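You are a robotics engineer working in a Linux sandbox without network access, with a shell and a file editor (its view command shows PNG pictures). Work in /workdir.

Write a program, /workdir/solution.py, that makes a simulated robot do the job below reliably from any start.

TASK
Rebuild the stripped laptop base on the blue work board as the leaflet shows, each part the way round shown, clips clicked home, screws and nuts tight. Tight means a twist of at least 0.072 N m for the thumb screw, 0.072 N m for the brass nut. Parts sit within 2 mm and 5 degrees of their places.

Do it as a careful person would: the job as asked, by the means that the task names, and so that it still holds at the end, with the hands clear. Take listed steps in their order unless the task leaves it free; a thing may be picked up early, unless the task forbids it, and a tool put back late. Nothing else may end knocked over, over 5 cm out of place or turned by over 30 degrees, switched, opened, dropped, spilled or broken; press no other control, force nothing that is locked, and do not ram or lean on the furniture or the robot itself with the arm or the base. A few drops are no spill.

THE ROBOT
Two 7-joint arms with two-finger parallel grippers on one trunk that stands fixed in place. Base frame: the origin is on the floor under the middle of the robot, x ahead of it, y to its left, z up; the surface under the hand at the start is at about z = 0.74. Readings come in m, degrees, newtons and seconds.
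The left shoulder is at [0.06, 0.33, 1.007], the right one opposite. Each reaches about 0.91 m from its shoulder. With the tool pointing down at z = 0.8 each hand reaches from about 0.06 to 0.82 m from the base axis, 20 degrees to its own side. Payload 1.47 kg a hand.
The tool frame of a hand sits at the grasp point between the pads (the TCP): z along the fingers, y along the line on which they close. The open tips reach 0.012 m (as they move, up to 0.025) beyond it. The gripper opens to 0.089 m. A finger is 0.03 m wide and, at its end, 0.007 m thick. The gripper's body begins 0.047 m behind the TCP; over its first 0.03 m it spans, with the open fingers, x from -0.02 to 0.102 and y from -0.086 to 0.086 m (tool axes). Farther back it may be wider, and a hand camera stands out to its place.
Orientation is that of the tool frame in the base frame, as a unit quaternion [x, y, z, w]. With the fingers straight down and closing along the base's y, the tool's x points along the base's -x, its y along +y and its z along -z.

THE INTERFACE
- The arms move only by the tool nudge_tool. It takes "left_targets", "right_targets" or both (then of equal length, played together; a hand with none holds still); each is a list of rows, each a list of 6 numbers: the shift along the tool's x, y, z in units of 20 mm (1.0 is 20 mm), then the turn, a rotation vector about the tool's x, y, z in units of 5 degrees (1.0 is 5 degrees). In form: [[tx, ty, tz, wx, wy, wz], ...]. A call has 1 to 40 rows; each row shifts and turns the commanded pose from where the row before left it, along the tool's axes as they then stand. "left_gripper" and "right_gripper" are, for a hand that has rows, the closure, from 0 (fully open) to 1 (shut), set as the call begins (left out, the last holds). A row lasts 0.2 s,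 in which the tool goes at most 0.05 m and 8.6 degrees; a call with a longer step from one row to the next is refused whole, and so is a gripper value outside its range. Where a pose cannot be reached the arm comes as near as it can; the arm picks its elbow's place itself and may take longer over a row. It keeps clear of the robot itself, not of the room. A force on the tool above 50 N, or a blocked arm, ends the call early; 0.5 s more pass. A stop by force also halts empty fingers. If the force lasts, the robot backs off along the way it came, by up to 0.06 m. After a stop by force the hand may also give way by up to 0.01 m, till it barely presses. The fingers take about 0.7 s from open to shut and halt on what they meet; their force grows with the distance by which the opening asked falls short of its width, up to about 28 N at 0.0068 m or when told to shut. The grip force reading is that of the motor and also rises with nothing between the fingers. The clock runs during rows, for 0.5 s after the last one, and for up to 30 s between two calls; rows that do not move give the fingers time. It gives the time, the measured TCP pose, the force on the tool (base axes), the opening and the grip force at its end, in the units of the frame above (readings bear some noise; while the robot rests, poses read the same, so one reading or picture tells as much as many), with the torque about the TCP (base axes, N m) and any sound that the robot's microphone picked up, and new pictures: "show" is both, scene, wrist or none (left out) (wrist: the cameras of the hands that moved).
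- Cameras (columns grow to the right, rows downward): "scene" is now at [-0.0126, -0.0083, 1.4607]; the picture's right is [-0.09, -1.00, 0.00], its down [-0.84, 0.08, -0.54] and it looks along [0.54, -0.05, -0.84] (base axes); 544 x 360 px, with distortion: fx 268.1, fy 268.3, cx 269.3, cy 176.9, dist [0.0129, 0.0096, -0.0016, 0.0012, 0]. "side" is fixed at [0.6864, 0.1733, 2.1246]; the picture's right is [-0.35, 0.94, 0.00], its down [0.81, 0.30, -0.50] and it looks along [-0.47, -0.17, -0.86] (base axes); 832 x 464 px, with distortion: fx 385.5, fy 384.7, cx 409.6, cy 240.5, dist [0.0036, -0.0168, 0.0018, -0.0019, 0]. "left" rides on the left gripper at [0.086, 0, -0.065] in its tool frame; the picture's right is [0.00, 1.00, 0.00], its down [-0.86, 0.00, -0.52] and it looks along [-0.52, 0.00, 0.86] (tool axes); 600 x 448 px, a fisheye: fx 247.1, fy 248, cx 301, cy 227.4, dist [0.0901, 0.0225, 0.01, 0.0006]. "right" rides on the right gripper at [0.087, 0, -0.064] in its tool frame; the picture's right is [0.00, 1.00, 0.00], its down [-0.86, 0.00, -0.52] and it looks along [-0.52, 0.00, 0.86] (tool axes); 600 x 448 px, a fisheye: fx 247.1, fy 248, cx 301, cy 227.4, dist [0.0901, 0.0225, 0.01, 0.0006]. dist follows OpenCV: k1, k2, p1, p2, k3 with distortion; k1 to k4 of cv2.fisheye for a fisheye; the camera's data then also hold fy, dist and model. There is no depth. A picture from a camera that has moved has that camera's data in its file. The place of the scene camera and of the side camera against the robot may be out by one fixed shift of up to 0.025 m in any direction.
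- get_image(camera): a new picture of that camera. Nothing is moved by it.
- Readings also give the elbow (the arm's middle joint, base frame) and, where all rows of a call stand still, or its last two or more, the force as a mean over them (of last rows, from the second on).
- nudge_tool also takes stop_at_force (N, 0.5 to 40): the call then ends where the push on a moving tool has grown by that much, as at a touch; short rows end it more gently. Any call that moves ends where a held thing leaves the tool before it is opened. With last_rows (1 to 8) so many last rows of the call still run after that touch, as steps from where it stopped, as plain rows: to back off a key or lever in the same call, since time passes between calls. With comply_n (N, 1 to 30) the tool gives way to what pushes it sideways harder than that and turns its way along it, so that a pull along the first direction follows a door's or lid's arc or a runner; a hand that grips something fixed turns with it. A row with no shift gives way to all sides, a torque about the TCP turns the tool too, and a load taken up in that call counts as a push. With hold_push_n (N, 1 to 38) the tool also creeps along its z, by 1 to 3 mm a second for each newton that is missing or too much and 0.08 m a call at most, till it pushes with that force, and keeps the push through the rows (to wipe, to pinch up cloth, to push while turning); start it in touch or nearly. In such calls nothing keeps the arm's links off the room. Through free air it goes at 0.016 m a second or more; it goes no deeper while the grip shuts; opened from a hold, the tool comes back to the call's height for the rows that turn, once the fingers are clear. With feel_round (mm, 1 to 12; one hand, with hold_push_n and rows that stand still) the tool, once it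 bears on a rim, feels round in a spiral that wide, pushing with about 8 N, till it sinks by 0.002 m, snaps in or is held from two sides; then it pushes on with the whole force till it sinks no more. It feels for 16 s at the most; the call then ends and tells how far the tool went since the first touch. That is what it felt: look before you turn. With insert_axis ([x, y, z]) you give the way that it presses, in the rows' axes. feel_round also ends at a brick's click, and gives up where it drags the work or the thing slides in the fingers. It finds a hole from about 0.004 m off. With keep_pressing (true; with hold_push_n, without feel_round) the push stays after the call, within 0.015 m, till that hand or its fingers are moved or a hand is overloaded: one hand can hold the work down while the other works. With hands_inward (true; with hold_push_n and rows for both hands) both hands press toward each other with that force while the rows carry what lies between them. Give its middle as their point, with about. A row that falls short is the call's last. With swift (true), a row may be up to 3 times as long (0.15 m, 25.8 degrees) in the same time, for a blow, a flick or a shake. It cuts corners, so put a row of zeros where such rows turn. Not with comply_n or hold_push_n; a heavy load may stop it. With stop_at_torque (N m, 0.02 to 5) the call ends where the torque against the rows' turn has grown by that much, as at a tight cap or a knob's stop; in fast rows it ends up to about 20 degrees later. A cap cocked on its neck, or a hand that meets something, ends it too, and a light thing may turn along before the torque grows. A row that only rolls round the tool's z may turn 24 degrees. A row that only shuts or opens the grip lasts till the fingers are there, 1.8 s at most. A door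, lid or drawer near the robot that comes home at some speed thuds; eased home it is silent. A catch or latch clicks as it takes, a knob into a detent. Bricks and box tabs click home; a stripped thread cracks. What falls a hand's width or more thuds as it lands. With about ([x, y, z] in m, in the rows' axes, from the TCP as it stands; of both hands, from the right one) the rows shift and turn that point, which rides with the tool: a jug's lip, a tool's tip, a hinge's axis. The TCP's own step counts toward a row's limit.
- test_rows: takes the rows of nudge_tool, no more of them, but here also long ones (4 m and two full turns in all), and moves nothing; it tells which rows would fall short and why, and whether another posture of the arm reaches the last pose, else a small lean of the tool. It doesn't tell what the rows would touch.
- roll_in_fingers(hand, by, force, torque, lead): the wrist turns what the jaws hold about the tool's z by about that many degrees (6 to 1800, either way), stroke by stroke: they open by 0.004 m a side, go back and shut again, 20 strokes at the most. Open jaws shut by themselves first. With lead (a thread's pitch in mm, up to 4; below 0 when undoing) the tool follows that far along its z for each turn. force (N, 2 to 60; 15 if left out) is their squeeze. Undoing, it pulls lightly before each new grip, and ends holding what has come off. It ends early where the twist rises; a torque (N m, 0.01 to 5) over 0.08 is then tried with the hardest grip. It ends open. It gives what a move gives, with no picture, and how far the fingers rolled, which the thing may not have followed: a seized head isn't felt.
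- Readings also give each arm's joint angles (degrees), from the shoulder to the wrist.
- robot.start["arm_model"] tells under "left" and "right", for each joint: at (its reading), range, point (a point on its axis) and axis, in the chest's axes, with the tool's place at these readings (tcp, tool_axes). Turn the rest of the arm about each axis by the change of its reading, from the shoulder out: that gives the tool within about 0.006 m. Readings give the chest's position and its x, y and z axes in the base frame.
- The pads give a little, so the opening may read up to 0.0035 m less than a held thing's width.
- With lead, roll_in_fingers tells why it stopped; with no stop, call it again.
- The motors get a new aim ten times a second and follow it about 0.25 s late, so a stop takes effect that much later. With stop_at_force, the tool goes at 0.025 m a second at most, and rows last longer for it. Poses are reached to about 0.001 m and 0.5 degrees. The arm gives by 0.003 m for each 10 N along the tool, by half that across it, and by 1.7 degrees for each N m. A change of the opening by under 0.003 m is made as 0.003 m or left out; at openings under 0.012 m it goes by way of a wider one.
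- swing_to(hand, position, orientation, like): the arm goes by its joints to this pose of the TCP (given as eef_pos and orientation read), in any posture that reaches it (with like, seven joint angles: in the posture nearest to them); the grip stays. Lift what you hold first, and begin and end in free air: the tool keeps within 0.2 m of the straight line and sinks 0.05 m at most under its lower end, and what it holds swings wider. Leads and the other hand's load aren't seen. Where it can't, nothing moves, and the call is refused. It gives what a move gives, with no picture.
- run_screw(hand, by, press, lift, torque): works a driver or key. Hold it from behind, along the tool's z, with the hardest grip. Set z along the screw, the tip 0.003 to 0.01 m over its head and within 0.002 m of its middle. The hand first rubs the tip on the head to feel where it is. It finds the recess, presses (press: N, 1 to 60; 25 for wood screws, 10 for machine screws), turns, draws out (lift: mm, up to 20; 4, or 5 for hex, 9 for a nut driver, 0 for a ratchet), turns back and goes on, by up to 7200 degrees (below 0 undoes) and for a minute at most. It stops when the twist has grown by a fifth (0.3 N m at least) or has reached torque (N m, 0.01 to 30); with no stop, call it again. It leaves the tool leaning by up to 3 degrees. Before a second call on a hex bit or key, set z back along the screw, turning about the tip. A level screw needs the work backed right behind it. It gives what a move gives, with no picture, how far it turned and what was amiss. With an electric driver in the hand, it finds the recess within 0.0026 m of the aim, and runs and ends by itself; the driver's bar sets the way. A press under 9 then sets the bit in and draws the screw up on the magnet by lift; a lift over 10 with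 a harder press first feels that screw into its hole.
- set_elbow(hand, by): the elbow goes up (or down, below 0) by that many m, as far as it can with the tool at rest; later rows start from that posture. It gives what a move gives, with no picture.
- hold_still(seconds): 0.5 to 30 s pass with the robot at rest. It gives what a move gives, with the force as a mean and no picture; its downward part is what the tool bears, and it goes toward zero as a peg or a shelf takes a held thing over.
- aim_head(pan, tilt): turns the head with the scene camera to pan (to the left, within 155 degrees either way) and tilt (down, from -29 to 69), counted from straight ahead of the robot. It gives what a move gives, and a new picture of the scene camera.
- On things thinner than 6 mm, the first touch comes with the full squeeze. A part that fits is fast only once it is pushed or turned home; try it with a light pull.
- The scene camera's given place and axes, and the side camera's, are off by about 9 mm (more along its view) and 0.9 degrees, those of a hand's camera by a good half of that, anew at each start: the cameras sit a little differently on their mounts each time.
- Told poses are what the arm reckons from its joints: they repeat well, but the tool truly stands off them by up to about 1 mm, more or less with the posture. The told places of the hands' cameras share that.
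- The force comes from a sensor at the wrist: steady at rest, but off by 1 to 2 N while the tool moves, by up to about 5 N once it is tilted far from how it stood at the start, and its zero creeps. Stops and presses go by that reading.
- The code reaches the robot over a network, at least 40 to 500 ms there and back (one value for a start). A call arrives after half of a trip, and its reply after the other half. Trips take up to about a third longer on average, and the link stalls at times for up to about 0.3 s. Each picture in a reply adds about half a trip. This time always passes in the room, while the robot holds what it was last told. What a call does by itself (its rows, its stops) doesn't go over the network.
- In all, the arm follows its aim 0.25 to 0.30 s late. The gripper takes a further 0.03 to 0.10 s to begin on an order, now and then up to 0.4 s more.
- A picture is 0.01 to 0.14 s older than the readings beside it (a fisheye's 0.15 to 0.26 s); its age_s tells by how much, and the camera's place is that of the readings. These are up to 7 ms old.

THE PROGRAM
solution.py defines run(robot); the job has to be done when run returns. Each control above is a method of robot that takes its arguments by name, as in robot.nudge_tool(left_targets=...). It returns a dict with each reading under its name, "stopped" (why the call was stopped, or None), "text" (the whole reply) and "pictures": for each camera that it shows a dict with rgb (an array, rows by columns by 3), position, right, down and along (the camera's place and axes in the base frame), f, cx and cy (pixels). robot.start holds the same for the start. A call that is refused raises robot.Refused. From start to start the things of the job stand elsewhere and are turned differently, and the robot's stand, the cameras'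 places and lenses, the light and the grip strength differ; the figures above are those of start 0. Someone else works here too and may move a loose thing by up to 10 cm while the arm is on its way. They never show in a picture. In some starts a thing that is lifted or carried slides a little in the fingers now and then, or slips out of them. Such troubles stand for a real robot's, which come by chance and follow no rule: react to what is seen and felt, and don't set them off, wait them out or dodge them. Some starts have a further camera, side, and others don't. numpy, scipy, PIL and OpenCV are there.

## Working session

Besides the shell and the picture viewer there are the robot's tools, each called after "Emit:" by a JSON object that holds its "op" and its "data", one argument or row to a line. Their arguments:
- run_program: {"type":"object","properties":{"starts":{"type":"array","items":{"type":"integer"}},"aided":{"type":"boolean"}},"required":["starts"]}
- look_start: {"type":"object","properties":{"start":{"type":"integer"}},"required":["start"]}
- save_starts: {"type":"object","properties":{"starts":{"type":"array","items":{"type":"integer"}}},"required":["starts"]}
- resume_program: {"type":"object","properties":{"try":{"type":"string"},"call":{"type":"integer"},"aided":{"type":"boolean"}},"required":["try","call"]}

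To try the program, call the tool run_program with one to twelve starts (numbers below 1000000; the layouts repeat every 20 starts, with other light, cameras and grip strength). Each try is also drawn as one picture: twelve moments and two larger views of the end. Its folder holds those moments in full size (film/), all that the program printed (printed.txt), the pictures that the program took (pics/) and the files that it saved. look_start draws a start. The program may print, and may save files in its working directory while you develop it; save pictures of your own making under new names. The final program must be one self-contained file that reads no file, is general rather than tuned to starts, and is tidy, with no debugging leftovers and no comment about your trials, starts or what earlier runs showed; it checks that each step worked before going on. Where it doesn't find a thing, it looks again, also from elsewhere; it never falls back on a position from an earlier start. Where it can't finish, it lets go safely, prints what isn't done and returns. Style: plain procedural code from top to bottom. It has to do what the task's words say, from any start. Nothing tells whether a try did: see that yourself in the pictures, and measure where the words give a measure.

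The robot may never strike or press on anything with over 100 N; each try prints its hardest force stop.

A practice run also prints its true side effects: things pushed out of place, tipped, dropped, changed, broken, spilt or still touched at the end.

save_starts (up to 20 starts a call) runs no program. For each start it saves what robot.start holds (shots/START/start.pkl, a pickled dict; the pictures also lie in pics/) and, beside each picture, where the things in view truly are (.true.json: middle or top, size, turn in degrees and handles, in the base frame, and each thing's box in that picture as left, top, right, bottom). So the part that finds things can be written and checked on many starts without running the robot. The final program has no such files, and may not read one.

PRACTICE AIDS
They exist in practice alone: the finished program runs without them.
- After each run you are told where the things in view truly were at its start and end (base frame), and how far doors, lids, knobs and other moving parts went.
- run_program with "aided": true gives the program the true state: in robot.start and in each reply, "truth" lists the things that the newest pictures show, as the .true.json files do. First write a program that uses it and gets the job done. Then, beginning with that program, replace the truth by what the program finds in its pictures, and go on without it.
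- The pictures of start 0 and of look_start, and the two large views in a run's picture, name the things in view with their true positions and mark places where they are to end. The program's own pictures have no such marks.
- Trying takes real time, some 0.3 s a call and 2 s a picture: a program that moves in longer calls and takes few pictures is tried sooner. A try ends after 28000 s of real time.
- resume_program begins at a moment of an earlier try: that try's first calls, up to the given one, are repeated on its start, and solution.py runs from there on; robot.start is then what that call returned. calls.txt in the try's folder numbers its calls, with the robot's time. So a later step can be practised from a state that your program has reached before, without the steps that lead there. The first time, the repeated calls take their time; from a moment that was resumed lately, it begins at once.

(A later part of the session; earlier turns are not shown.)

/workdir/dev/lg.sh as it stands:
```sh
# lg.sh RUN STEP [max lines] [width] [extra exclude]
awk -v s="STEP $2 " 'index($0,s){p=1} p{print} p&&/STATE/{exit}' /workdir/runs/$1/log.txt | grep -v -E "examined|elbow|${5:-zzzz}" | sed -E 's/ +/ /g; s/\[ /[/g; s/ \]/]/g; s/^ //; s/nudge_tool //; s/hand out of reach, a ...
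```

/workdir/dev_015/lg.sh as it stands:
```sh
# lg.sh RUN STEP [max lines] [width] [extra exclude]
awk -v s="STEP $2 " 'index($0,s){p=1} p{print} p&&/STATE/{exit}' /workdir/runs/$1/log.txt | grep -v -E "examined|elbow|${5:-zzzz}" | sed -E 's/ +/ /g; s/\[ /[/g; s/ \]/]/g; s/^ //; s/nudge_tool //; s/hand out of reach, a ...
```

```bash
cd /workdir/dev; cat p7_plan.py; cat data.py; sh lg.sh 016_start135 10 70 150
```

```text
# ---------------------------------------------------------------- what goes where, and how it is held

# The leaflet's steps: each part, what it is fitted to, and its place there.
STEPS = [
    ("fan", "base", (68, -104, 1.5)),
    ("speaker", "base", (-90, 100, 0)),
    ("speaker", "base", (-90, -100, 0)),
    ("drive", "base", (-22, 80, 0.8)),
    ("switch card", "base", (35, 85, 4.7)),
    ("port card", "base", (-25, 134, 4.7)),
    ("jack", "base", (36.3, 138.5, 0)),
    ("mainboard", "base", (-18, -58, 7)),
    ("screw", "mainboard", (-46, 80, 1.6)),
    ("screw", "mainboard", (46, -8, 1.6)),
    ("processor", "mainboard", (10, -34, 4.6)),
    ("heat sink", "mainboard", (10, -34, 9)),
    ("nut", "mainboard", (10, -6, 10.6)),
    ("nut", "mainboard", (10, -62, 10.6)),
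    ("memory", "mainboard", (24, 38, 4.6)),
    ("memory", "mainboard", (-28, 38, 4.6)),
    ("cell", "mainboard", (-32, -59, 3.6)),
    ("radio card", "mainboard", (-34, -26, 4.6)),
    ("battery", "base", (76, 34, 0)),
]

# How a part is lowered: the height of its guides or pegs over the seat, the force that ends the way down,
# and the greatest height over the seat at which it is let go.
ENTRIES = {
    "fan": (10, 9, 1.5), "speaker": (9, 7, 1.5), "drive": (5, 9, 2.6), "switch card": (6, 7, 1.5), "port card": (6, 7, 1.5),
    "jack": (4.5, 9, 3), "mainboard": (8, 7, 1.8), "screw": (6, 4, 3.2), "processor": (6, 4, 7), "heat sink": (14, 5, 2.6),
    "nut": (7.5, 4, 4.2), "memory": (3, 6, 1.8), "cell": (4.5, 4, 5), "radio card": (3.5, 4, 3.5), "battery": (7, 9, 2.6),
}

# Grips in the part's frame, the best first: x, y and height of the fingertips, bearing of the closing line, width.
GRIPS = {
    "fan": [(0, 0, 6, 90, 56)],
    "speaker": [(0, y, z, 0, 16) for z in (5.5, 8.5) for y in (0, 7, -7)] + [(0, 0, 9.7, 90, 48)],
    "drive": [(0, 0, 2.5, 90, 54), (0, 0, 4.5, 90, 54)],
    "switch card": [(0, 0, 3.2, 0, 14)],
    "port card": [(0, 4, 2.8, 90, 14)],
    "jack": [(-6, 0, 6, 90, 16), (0, -9, 7.8, 0, 14), (-10, 0, 6, 90, 16)],
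    "mainboard": [(10, -34, 9.2, 90, 59)],
    "screw": [(0, 0, 6, 0, 12.3)],
    "processor": [(0, 0, -1, 0, 35)],
    "heat sink": [(1.5, 0, 2, 90, 5.8)],
    "nut": [(0, 0, 4, 0, 12.4)],
    "memory": [(0, y, 0.3, 0, 30) for y in (0, 8, -8)],
    "cell": [(0, 3, -0.3, 0, 20)],
    "radio card": [(0, 0, -0.3, 90, 30)],
    "battery": [(0, y, 9, 0, 48) for y in (0, 15, -15)],
}

# The turns about its upright axis with which a part fits equally well, with room for the fingers.
TURNS = {"speaker": (0, 180), "switch card": (0, 180), "screw": range(0, 360, 30), "nut": range(0, 360, 30)}

# Where the fingertips press a part home: bearing of the closing line, gap, and height of the part's top.
# The drive is pressed at its edges only.
PRESSES = {
    "fan": (90, 38, 10), "drive": (90, 46, 8), "jack": (0, 0, 13), "processor": (0, 0, 2.7), "memory": (90, 20, 4.2),
    "cell": (90, 0, 3.2), "radio card": (0, 0, 2.9), "battery": (90, 60, 18), "speaker": (90, 30, 13),
}

CLIPPED = ("fan", "drive", "jack", "memory", "cell", "radio card", "battery")

THREADED = ("screw", "nut")

# Parts that are held too lightly to be rubbed about on their seats.
LIGHTLY_HELD = ("processor", "cell", "radio card")

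# Parts that may be dragged along under the fingertips.
DRAGGED = ("speaker", "port card", "jack", "screw", "processor", "nut", "memory", "cell", "radio card")

# The parts that lie on pads at first, and how far above the board that keeps them.
RESTS = {"mainboard": 14, "heat sink": 0, "memory": 8, "port card": 8, "switch card": 8, "processor": 8, "radio card": 8, "cell": 8}

# In a hand-over, how far a thing's top stands out of the one hand, and how much of that the other takes.
OFFERED, TAKEN = 5.0, 3.8


def on_board(x, y, z):
    return carry(world["board"]["pose"], [x, y, z])


def host_of(step):
    return next(thing for thing in built() if thing["name"] == step[1])


def seat_of(step):
    return host_of(step)["pose"] @ shift(*step[2])


def all_but(thing):
    return [other for other in world["things"] if other is not thing]


@functools.cache
def finger_points(width, gap, margin):
    """Points on the space that the fingers sweep as they close from a gap to a width: under their tips, then higher up."""
    xs = np.linspace(-15 - margin, 15 + margin, 13)
    ys = np.linspace(width / 2 + 1, gap / 2 + 7 + margin, 6)
    tip = tip_length(width)
    points = [(x, y, tip) for x in xs for y in ys] + [(x, y, tip - back) for x in xs[[0, -1]] for y in ys for back in (5, 10, 20, 30)]
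    return np.array([(x, side * y, z) for x, y, z in points + [(102, 30, -45), (0, 86, -45)] for side in (1, -1)])


def fingertip_points(width, gap):
    return finger_points(width, gap, 0)[:2 * 13 * 6]


def crowding(tool, width, gap, tops):
    """A cost for fingers that would come down on or close to something."""
    cost = 0.0
    for margin, weight in ((0.5, 30), (2.5, 2)):
        points = carry(tool, finger_points(width, gap, margin))
        depths = tops(points) + 0.2 - points[:, 2]
        cost += weight * (np.clip(depths.max(), 0, 1) + np.mean(np.clip(depths, 0, 4)))
    return cost


def strain(hand, tool):
    """A cost for a pose at or beyond the limits of an arm, near the other arm's shoulder, or with the camera near the leaflet."""
    distance, across = (from_shoulder(whose, tool[:3, 3] - 150 * tool[:3, 2] * [1, 1, 0])[0] for whose in (hand, other_hand(hand)))
    beyond = carry(inverse(world["board"]["pose"]) @ tool, [110, 0, -65])[0] - 200
    twist = abs(wrist_angle(hand, tool) - 180)
    return (2 * max(distance - REACH, 0) + 0.02 * max(distance - 600, 0) + 0.04 * max(230 - distance, 0) + 0.15 * max(220 - across, 0)
            + 5 * max(twist - 168, 0) + 0.06 * max(twist - 140, 0) + max(beyond, 0))


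def effort(hand, tool):
    return strain(hand, tool) + abs(wrist_angle(hand, tool) - present_wrist_angle(hand)) / 90


def setbacks(tool, gap):
    """A cost for a grip that is like those that have failed."""
    cost = 0
    for failed, failed_gap in world["failed"]:
        distance = math.dist(tool[:3, 3], failed[:3, 3])
        if distance < 13 and abs(tool[:3, 1] @ failed[:3, 1]) > 0.93:
            cost += 10 if distance < 2.5 and gap > failed_gap - 0.5 else 7
    return cost


def grip_pose(grip, flip):
    """The tool's pose in the frame of the part that it holds."""
    x, y, tip, bearing, width = grip
    return shift(x, y, tip + tip_length(width - 1)) @ turn("z", bearing + 90 + flip) @ DOWN


def best_turn(name, hand, seat, held, wrist):
    """The cost and the turn of the best way for a hand to bring a part on to its seat."""
    ends = {angle: seat @ turn("z", angle) @ held for angle in TURNS.get(name, (0,))}
    return min((strain(hand, end) + abs(wrist_angle(hand, end) - wrist) / 90, angle) for angle, end in ends.items())


def upright_plans(thing, seat, hand):
    """Ways to take a thing from above: to put it on its seat, or else to move it to where it is better had."""
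    name = thing["name"]
    spins = range(0, 360, 30) if name in ROUND else [0]
    for angle, (rank, grip), flip in itertools.product(spins, enumerate(GRIPS[name]), (0, 180)):
        pose, held = thing["pose"] @ turn("z", angle), grip_pose(grip, flip)
        cost = best_turn(name, hand, seat, held, wrist_angle(hand, pose @ held))[0]
        yield {"pose": pose, "held": held, "width": grip[4], "purpose": "put" if cost < 25 else "move", "cost": min(cost, 25) + 0.6 * rank}


def square_axes(thing):
    """The tool's axes, in a thing's frame, for each way to come from above and square to the thing's sides."""
    down = -laid_flat(thing["name"], thing["pose"])[2, :3]
    on_end = abs(down[2]) > 0.5
    first = frame([0, 0, 0], down, [1, 0, 0] if on_end else [0, 0, -1])
    return [first @ turn("z", angle) for angle in range(0, 360, 30 if on_end and thing["name"] in ROUND else 90)]


def handing_plans(thing):
    """Ways to take an overturned thing so that its top stays free for the other hand; of a thin thing, one end does."""
    name = thing["name"]
    for axes, rise in itertools.product(square_axes(thing), (-1, 0.3, 2.2, OFFERED - 0.8, 8.5)):
        corners = corners_of(SHAPES[name], inverse(axes))
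        bottom, height = corners[:, 2].max(), np.ptp(corners[:, 2])
        held, met = (corners[corners[:, 2] < bottom - rise - over] for over in (1.1, -0.3))
        if rise > height * (0.45 if name in ROUND else 0.65) or np.ptp(met[:, 1]) > min(np.ptp(held[:, 1]) + 0.8, FULL_GAP - 4):
            continue
        width, y = np.ptp(held[:, 1]), (held[:, 1].min() + held[:, 1].max()) / 2
        face = held[np.abs(held[:, 1] - y) > width / 2 - 0.5, 0]
        middle, xs = (face.min() + face.max()) / 2, []
        if axes[2, 2] > 0.5 and rise == OFFERED - 0.8:
            xs = [middle]
        elif axes[2, 2] > 0.5 and height < OFFERED:
            xs = [middle + 17, middle - 17]
        elif axes[2, 0] < -0.5 and np.ptp(corners[:, 0]) > OFFERED + 3:
            xs = [corners[:, 0].min() + OFFERED + 15]
        for x in xs:
            yield {"pose": thing["pose"], "held": axes @ shift(x, y, bottom - rise - tip_length(width - 1)), "width": width,
                   "purpose": "hand over", "cost": abs(rise - min(2.2, height - 4)) / 3}


def pinch(points, x, tip):
    """Fingers close on a thing's points, given in their axes. Returns their gap's middle and width and a cost for a poor hold, or None."""
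    held, met = (points[(np.abs(points[:, 0] - x) < 15 + more) & (points[:, 2] < tip + more)] for more in (-0.8, 0.4))
    if len(held) < 4 or not 4 < np.ptp(met[:, 1]) < min(np.ptp(held[:, 1]) + 0.8, FULL_GAP - 4):
        return None
    width, y = np.ptp(held[:, 1]), (held[:, 1].min() + held[:, 1].max()) / 2
    touches = [held[side * (held[:, 1] - y) > width / 2 - 0.4] for side in (1, -1)]
    low, high = np.max([touch.min(0) for touch in touches], 0), np.min([touch.max(0) for touch in touches], 0)
    if low[0] > high[0] + 1 or low[2] > high[2] + 0.3 * width:
        return None
    return y, width, 4 * max(low[2] - tip + 3, 0) + 0.3 * abs(np.clip(0, low[0], high[0])) + 0.15 * abs(x)


def moving_plans(thing):
    """Ways to take a thing as it lies, just to move it. If it is tilted, the tool may stand more upright than the thing."""
    edges = [edge for solid in SHAPES[thing["name"]] if not solid["printed"] for edge in solid["edges"]]
    rim = np.concatenate([np.linspace(start, end, 2 + int(math.dist(start, end) / 2)) for start, end, *_ in edges])
    down = -thing["pose"][2, :3]
    for square in square_axes(thing):
        for share in (0, 0.5, 1) if square[:3, 2] @ down < 0.99 else (0,):
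            axes = frame(skin(thing["name"])[0].mean(0), share * down + (1 - share) * square[:3, 2], square[:3, 0])
            points = carry(inverse(axes), rim)
            for x, rise in itertools.product((0, 6, -6, 10, -10, 13, -13, 17, -17), (-1, 0.3, 1.3, 2.5, 4.2, 6, 7.7, 9.4, 11)):
                tip = points[np.abs(points[:, 0] - x) < 15, 2].max(initial=-99) - rise
                if hold := pinch(points, x, tip):
                    y, width, cost = hold
                    yield {"pose": thing["pose"], "held": axes @ shift(x, y, tip - tip_length(width - 1)), "width": width,
                           "purpose": "move", "cost": 27 + cost + 2 * share + 0.2 * abs(rise - 2)}


def rate_plan(plan, tops):
    """A plan made complete: with the best opening, and with the fingertips on the ground if they come that near to it."""
    tips = carry(plan["tool"], fingertip_points(plan["width"], plan["width"] + 4))
    sunk = np.percentile(tops(tips) - tips[:, 2], 70)
    grounded = -0.8 < sunk < 2.2
    tool, rated_gaps = shift(0, 0, sunk * grounded) @ plan["tool"], []
    for play_room, extra in ((9, 0), (6, 0.7), (3.5, 2.5)):
        gap = min(plan["width"] + play_room, FULL_GAP)
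        crowded = crowding(shift(0, 0, 0.8 * grounded) @ tool, plan["width"], gap, tops)
        rated_gaps.append((plan["cost"] + extra + crowded + setbacks(tool, gap) + 1.5 * max(sunk, 0) * grounded, gap, crowded))
    cost, gap, crowded = min(rated_gaps)
    return {**plan, "tool": tool, "held": inverse(plan["pose"]) @ tool, "cost": cost, "gap": gap, "grounded": grounded, "crowded": crowded > 15}


def plan_grasp(thing, seat, hands):
    """The best way to take a thing, with room for the fingers, or None."""
    name, plans, best = thing["name"], [], None
    others = [] if name in ("heat sink", "mainboard") else [*handing_plans(thing), *moving_plans(thing)]
    for hand in hands:
        onward = min(strain(other_hand(hand), upright(other_hand(hand), seat[:3, 3], 180)), 40) * (name in THREADED)
        for plan in others + (list(upright_plans(thing, seat, hand)) if tilt_of(thing["pose"]) < 45 else []):
            tool = plan["pose"] @ plan["held"]
            cost = plan["cost"] + effort(hand, tool) + onward * (plan["purpose"] == "hand over")
            plans.append({**plan, "hand": hand, "tool": tool, "cost": cost})
    tops = terrain(all_but(thing), middle_of(name, thing["pose"]) + [[130], [-130]], [0])[0]
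    for plan in sorted(plans, key=lambda plan: plan["cost"]):
        if best and plan["cost"] > best["cost"]:
            break
        plan = rate_plan(plan, tops)
        best = plan if best is None or plan["cost"] < best["cost"] else best
    return best


def underside(thing):
    """Points all over the lower surface of a thing as it lies."""
    points, faces, _ = skin(thing["name"])
    return carry(thing["pose"], points[unit(faces) @ thing["pose"][2, :3] < -0.3])


def plan_drag(thing, hand):
    """Where to set the shut fingertips on a thing, and the shift that takes it to more room without climbing over anything."""
    ways = np.array([[length * turn("z", bearing)[:3, 0] for length in range(0, 61, 6)] for bearing in range(0, 360, 15)])

    def depths(points, margin):
        moved = ways[:, :, None] + np.expand_dims(points, (-3, -4))
        return highest_near(moved, all_but(thing), margin) - moved[..., 2]

    middle, tips, touches = middle_of(thing["name"], thing["pose"]), fingertip_points(-2, 0), []
    for wrist, offset in itertools.product(range(40, 321, 20), (0, 9, -9)):
        tool = upright(hand, middle, wrist) @ shift(offset, 0, 0)
        touches.append(shift(0, 0, heights_under(carry(tool, tips), [thing]).max() - carry(tool, tips)[0, 2]) @ tool)
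    sunk = depths(underside(thing), 0).max(-1)
    sunk -= max(sunk[0, 0], 0)
    climbs = np.maximum(sunk - np.minimum.accumulate(np.maximum(sunk, -6), 1) - 1, 0)
    crowds = np.clip(depths(underside(thing), 11) - np.minimum(sunk, 0)[..., None], 0, 5).mean(-1)
    rubs = np.maximum(depths(np.array([carry(tool, tips[::3]) for tool in touches]), 2).max(-1) + 0.5, 0)
    costs = 3 * np.maximum.accumulate(climbs + rubs, -1) + 2 * crowds + 0.02 * np.linalg.norm(ways, axis=-1)
    costs += 0.3 * np.array([effort(hand, tool) + setbacks(tool, 0) for tool in touches])[:, None, None]
    touch, bearing, length = np.unravel_index(costs[..., 2:].argmin(), costs[..., 2:].shape)
    return touches[touch], ways[bearing, length + 2]


def free_place(thing, hand, seat):
    """A point on the board with room round it for a thing and the fingers, within reach of both hands and near a seat."""
    hulls = [cv2.convexHull(corners_of(solids_of(other), other["pose"])[:, :2].astype(np.float32)) for other in all_but(thing)]
    needed = 35 + max(solid["radius"] + np.linalg.norm(solid["middle"][:2]) for solid in SHAPES[thing["name"]])

    def cost(point):
        room = min(-cv2.pointPolygonTest(hull, tuple(point[:2]), True) for hull in hulls)
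        strains = [strain(h, upright(h, point, 180)) for h in HANDS]
        return max(needed - room, 0) + strains[HANDS.index(hand)] + min(sum(strains), 15) + 0.03 * math.dist(point, seat[:3, 3])

    return min((on_board(x, y, -3) for x in range(-165, 91, 15) for y in range(-390, 400, 15)), key=cost)


import sys,glob,pickle,time,json,re; sys.path.insert(0,'/workdir/dev')
import core
from core import *
import view as V
np.set_printoptions(precision=2,suppress=True,linewidth=170)
O={0:(0,0),1:(-50,100),11:(-50,100),2:(100,50),3:(100,200),4:(-50,150),5:(50,150),8:(50,150),12:(50,150),6:(0,200),18:(0,200),7:(100,150),9:(50,50),10:(100,100),15:(100,100),17:(100,100),13:(-50,0),14:(50,100),16:(100,0),19:(0,50)}
def true_base(s): return shift(490+O[s%20][0],-80+O[s%20][1],751)
def begin(start):
    world.clear(); world.update(readings=dict(start),mounts={},rays={},aims={},failed=[],upset=False,snapped=False,slipped=False)
def load(run,pat='v*.pkl'):
    out=[]
    for f in sorted(glob.glob(f'/workdir/runs/{run}/{pat}')):
        p,r=pickle.load(open(f,'rb')); world['readings'].update(r); n=f.split('/')[-1][:-4]
        v=make_view(n.split('_')[-1],p); v['name']=n; v['rgb']=p['rgb']; out.append(v)
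    return out
def overlay(view,items,c,size,N=300,g=0.75):
    p=dict(view,rgb=view['picture'].astype(np.uint8),position=view['pose'][:3,3]/1000,right=view['pose'][:3,0],down=view['pose'][:3,1],along=view['pose'][:3,2])
    c=np.array(c)/1000; size/=1000
    im=V.fv(p,c,size,size/N,g); o,ex,ey,n=V.facing(p,c,size,size/N); d=c-p['position']; d/=np.linalg.norm(d)
    for solids,pose in items:
        pts=carry(pose,outline(solids,pose,view)[0])/1000
        r=pts-p['position']; q=p['position']+r*((c-p['position'])@d/(r@d))[:,None]-o
        for u,v in zip(q@ex/(ex@ex),q@ey/(ey@ey)):
            if 0<=u<n-1 and 0<=v<n-1: im[int(v+.5),int(u+.5)]=(255,0,255)
    return im
NAMES={'laptop speaker':'speaker','red port card':'port card','orange switch card':'switch card','laptop mainboard':'mainboard','socket processor':'processor','laptop heat sink':'heat sink','laptop fan':'fan','power jack':'jack','small drive':'drive','thumb screw':'screw','brass nut':'nut','laptop memory':'memory','radio card':'radio card','clock cell':'cell','long battery':'battery'}
def truth(s):
    out=[]
    for f in glob.glob(f'/workdir/shots/{s%20}/pics/*.true.json'):
        for t in json.load(open(f))['things']:
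            n=[v for k,v in NAMES.items() if k in t['name'] or t['name'].endswith(v)]
            if n and not any(o[0]==n[0] and math.dist(o[1],np.array(t['centre'])*1000)<3 for o in out): out.append((n[0],np.array(t['centre'])*1000,t.get('yaw'),t.get('tilt')))
    return out
def box_middle(name,pose):
    c=corners_of(SHAPES[name]); return carry(pose,(c.min(0)+c.max(0))/2)
def survey008(s):
    M=pickle.load(open('/workdir/dev/mounts008.pkl','rb')); run=f'008_start{s}'; begin(pickle.load(open(f'/workdir/runs/{run}/start.pkl','rb')))
    for h in HANDS: world['mounts'][h]=M[s,h][0]
    return load(run),M[s,'left'][1]
def pic(run,n):
    k=pickle.load(open(f'/workdir/runs/{run}/p{n:03d}.pkl','rb')); rgb=cv2.imdecode(k['png'],1)
    v=dict(k,picture=rgb.astype(np.float32),rgb=rgb,name=f'p{n}'); v['tones']=tones_of(v['picture'])
    world.setdefault('rays',{})
    if v['camera'] not in world['rays']: world['rays'][v['camera']]=lines_of_sight(v)
    return v
def raw(run,ns,cols=2,scale=1.0,g=0.75,crop=None):
    ims=[]
    for n in ns:
        r,n=(n if isinstance(n,tuple) else (run,n))
        im=V.gam(pic(r,n)['rgb'],g)
        if crop: im=im[crop[1]:crop[3],crop[0]:crop[2]]
        im=cv2.resize(im,None,fx=scale,fy=scale,interpolation=cv2.INTER_CUBIC); cv2.putText(im,f'{r} p{n}',(5,15),0,0.5,(255,255,0)); ims.append(im)
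    V.sheet(ims,cols)
def setw(run,v):
    st=pickle.load(open(f'/workdir/runs/{run}/state_stock.pkl','rb'))
    world.update(board=st['board'],things=list(v['things'] or st['things']),mounts=st['mounts'],readings={'arm_model':st['arm_model']})
    world['base']=[t for t in world['things'] if t['name']=='base'][0]
def logl(run): return open(f'/workdir/runs/{run}/log.txt').read().splitlines()
def wire(v,items,c,size,N=420,g=0.6):
    p=dict(v,rgb=v['picture'].astype(np.uint8),position=v['pose'][:3,3]/1000,right=v['pose'][:3,0],down=v['pose'][:3,1],along=v['pose'][:3,2])
    c=np.array(c)/1000; size/=1000
    im=V.fv(p,c,size,size/N,g).copy(); o,ex,ey,n=V.facing(p,c,size,size/N); d=c-p['position']; d/=np.linalg.norm(d)
    for solids,pose,col in items:
        for s in solids:
            for e in s['edges']:
                if not e[4]: continue
                r=carry(pose,np.array([e[0],e[1]]))/1000-p['position']
                if (r@d).min()<0.01: continue
                q=p['position']+r*((c-p['position'])@d/(r@d))[:,None]-o
                uv=np.c_[q@ex/(ex@ex),q@ey/(ey@ey)]
                cv2.line(im,tuple((uv[0]*16).astype(int)),tuple((uv[1]*16).astype(int)),col,1,cv2.LINE_AA,4)
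    return im
181 p071 496.6 STEP 10 processor
185 p073 505.2 plan right put [[0. 0. 23.83] r[127.3 127.3 0.]] 44 0.20 False False
187 p074 509.0 plan right put [[0. -0. 23.83] r[-127.3 -127.3 -0.]] 44 0.11 False False
189 p074 514.2 down -0.16 [0.34 0.25 0.16] 44.10 [0.2 -0.1 0.3]
191 p074 517.1 shut [[-0.44 -0.25 0.15] r[0. 0.2 0.2]] 34.70 [0.2 -0.1 0.4] 18.2
192 p075 517.1 in hand [-0.35 0.11 0.11] [-0.21 1.21 0.16]
195 p075 524.2 DROPPED processor [-56.96 -119.39 29.48]
195 p075 524.2 LOST processor [[533.03 -99.94 779.82] r[0.2 0.2 -0.2]] 43.30
197 p076 528.2 change [491.14 -85.34 765.03] 0.57
201 p078 536.6 plan right move [[0.15 -0. 24.] r[-180. 0. -0.]] 44.00 29.86 True False
203 p079 546.3 plan right move [[0.15 0. 24.21] r[180. -0. 0.]] 44.00 29.17 True False
205 p079 553.0 down -0.53 [0.83 0.28 0.53] 44.10 [0.3 -0.3 0.6]
206 p079 554.2 preload None [0.9 -0.2 2.1]
208 p079 557.5 pinched 34.70 [-0.19 -0.66 0.79] [-0.5 -1.1 5.5]
209 p079 558.8 shut [[0.07 -0.57 0.9] r[0.1 -0.1 0.1]] 34.70 [0. -1. 7.2] 21.1
210 p080 558.8 in hand [-1.2 0.08 -0.27] [-0.6 -0.01 0.18]
213 p080 568.6 laid [0.54 -0.29 -0.08] [-0.2 0.1 2.1]
219 p082 579.5 plan right put [[-0. -0. 25.] r[-127.3 -127.3 -0.]] 44 2.35 True False
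221 p083 586.3 plan right put [[-0. -0. 25.04] r[127.3 127.3 -0.]] 44 2.41 True False
223 p083 592.5 down -0.63 [0.04 0.3 0.63] 43.70 [0.4 0.3 0.7]
224 p083 593.7 preload None [0.7 0.5 4.]
226 p083 597.1 pinched 34.70 [0.15 0.2 0.8] [-0.3 1.1 7.4]
227 p083 598.4 shut [[-0.27 0.18 0.8] r[0. -0.1 0.2]] 34.70 [0. 0. 2.7] 22.4
228 p084 598.4 in hand [-0.21 0.11 -0.42] [-0.11 0.07 0.25]
230 p084 604.4 !! stopped in row 11 (right hand): the held thing left the tool; 
230 p084 604.4 LOST processor [[527.62 -209.39 779.76] r[-0.2 0.3 -30.3]] 26.10
232 p085 607.9 change [514.87 -247.85 749.29] 0.31
236 p087 615.2 plan right move [[36.99 -6.08 0.92] r[-146.4 18. 89.8]] 45.31 36.25 False False
238 p088 621.5 plan right move [[0. 18.33 14.09] r[69.3 69.3 -69.3]] 44.00 72.05 False True
240 p089 625.5 plan right move [[34.91 -8.77 7.32] r[-151.7 27.7 73.9]] 45.87 64.96 False True
242 p090 629.6 plan right move [[18.33 -0. 14.09] r[-127.3 0. 127.3]] 44.00 70.22 False True
245 p090 638.4 down 5.62 [-1.45 0.59 -5.62] 43.70 [0. -1.7 1.1]
250 p092 646.6 plan right move [[34.87 -8.57 7.28] r[-151.9 27.2 74.]] 45.87 63.78 False True
252 p093 651.2 plan right move [[34.86 -8.55 7.28] r[-152. 27.1 74.]] 45.87 63.10 False True
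254 p093 656.2 down -0.46 [0.01 0.29 0.46] 45.60 [0.3 -0.1 0.1]
256 p093 660.1 shut [[-0.2 -0.37 0.14] r[0.1 0.2 -0.2]] 37.10 [0.2 -0.1 0.1] 21.7
257 p094 660.1 in hand [-0.56 -0.17 0.06] [-0.21 -0.81 -0.23]
260 p094 668.7 laid [0.53 0.08 0.24] [-0.4 1.1 0.5]
266 p096 678.5 plan right move [[9.83 -0. 1.09] r[-127.3 0. 127.3]] 44.00 27.11 False False
268 p097 682.9 plan right move [[9.83 -0. 1.09] r[-127.3 0. 127.3]] 44.00 27.11 False False
270 p097 688.5 down 0.35 [-0.21 0.46 -0.35] 43.70 [0.4 -0.1 0.1]
272 p097 691.4 shut [[0.11 -0.48 0.55] r[-0.2 -0.1 -0.3]] 34.70 [0.4 -0.1 0.2] 18.5
273 p098 691.4 in hand [0.19 0.03 0.13] [-0.21 0.27 0.09]
276 p098 698.8 laid [0.08 -0.12 0.54] [0.4 0. 0.]
282 p100 708.0 plan right move [[9.83 0. 1.09] r[127.3 0. -127.3]] 44.00 27.11 False False
284 p101 712.5 plan right move [[9.83 0. 1.09] r[127.3 0. -127.3]] 44.00 27.10 False False
286 p101 718.2 down -0.07 [0.19 0.65 0.07] 43.70 [0.4 -0.1 0.1]
288 p101 721.0 shut [[-0.09 -0.64 -0.07] r[0. 0. 0.1]] 34.70 [0.4 0. 0.2] 17.6
289 p102 721.0 in hand [-0.11 -0.04 -0.31] [-0.5 0.37 0.28]
292 p102 728.4 laid [0.37 -0.22 0.16] [0.2 0. 0.3]
298 p104 737.6 plan right move [[9.83 -0. 1.09] r[-127.3 0. 127.3]] 44.00 27.11 False False
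300 p105 742.2 plan right move [[9.83 -0. 1.09] r[-127.3 0. 127.3]] 44.00 27.10 False False
302 p105 748.0 down -0.10 [-0.23 -0.03 0.1] 44.10 [0.4 -0.1 0.]
304 p105 750.9 shut [[0.13 0.02 0.1] r[-0.2 -0. 0.3]] 34.70 [0.5 0.1 0.2] 17.7
305 p106 750.9 in hand [-0.07 -0.01 -0.19] [-0.02 0.33 0.03]
308 p106 758.0 laid [0.18 0.16 -0.31] [0.5 -0.1 0.7]
314 p108 767.0 plan right move [[-0. 9.83 1.09] r[69.3 69.3 -69.3]] 44.00 27.11 False False
316 p109 771.7 plan right move [[9.83 0. 1.09] r[127.3 0. -127.3]] 44.00 27.10 False False
318 p109 777.5 down 0.29 [-0.63 0.21 -0.29] 44.10 [0.5 0. -0.1]
320 p109 780.4 shut [[0.53 -0.21 0.39] r[-0.2 -0. 0.1]] 34.70 [0.6 -0.1 0.1] 17.9
321 p110 780.4 in hand [-0.08 -0.02 -0.12] [-0.33 0.02 0.18]
324 p110 787.5 laid [0.21 0.26 0.2] [0.6 0. 0.]
330 p112 796.4 plan right move [[9.83 0. 1.09] r[127.3 0. -127.3]] 44.00 27.11 False False
332 p113 801.1 plan right move [[9.83 0. 1.09] r[127.3 0. -127.3]] 44.00 27.10 False False
334 p113 806.8 down 0.07 [-0.15 0.53 -0.07] 43.70 [0.5 0.2 0.1]
336 p113 809.7 shut [[0.04 -0.44 0.27] r[0.2 -0. -0.1]] 34.70 [0.4 0.2 0.1] 18.3
337 p114 809.7 in hand [-0.13 -0.02 -0.35] [-0.41 0.58 0.24]
340 p114 817.1 laid [-0.23 -0.45 -0.28] [0.5 0.2 0.]
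346 p116 826.1 plan right move [[9.83 -0. 1.09] r[-127.3 0. 127.3]] 44.00 27.11 False False
348 p117 830.8 plan right move [[9.83 0. 1.09] r[127.3 0. -127.3]] 44.00 27.10 False False
```

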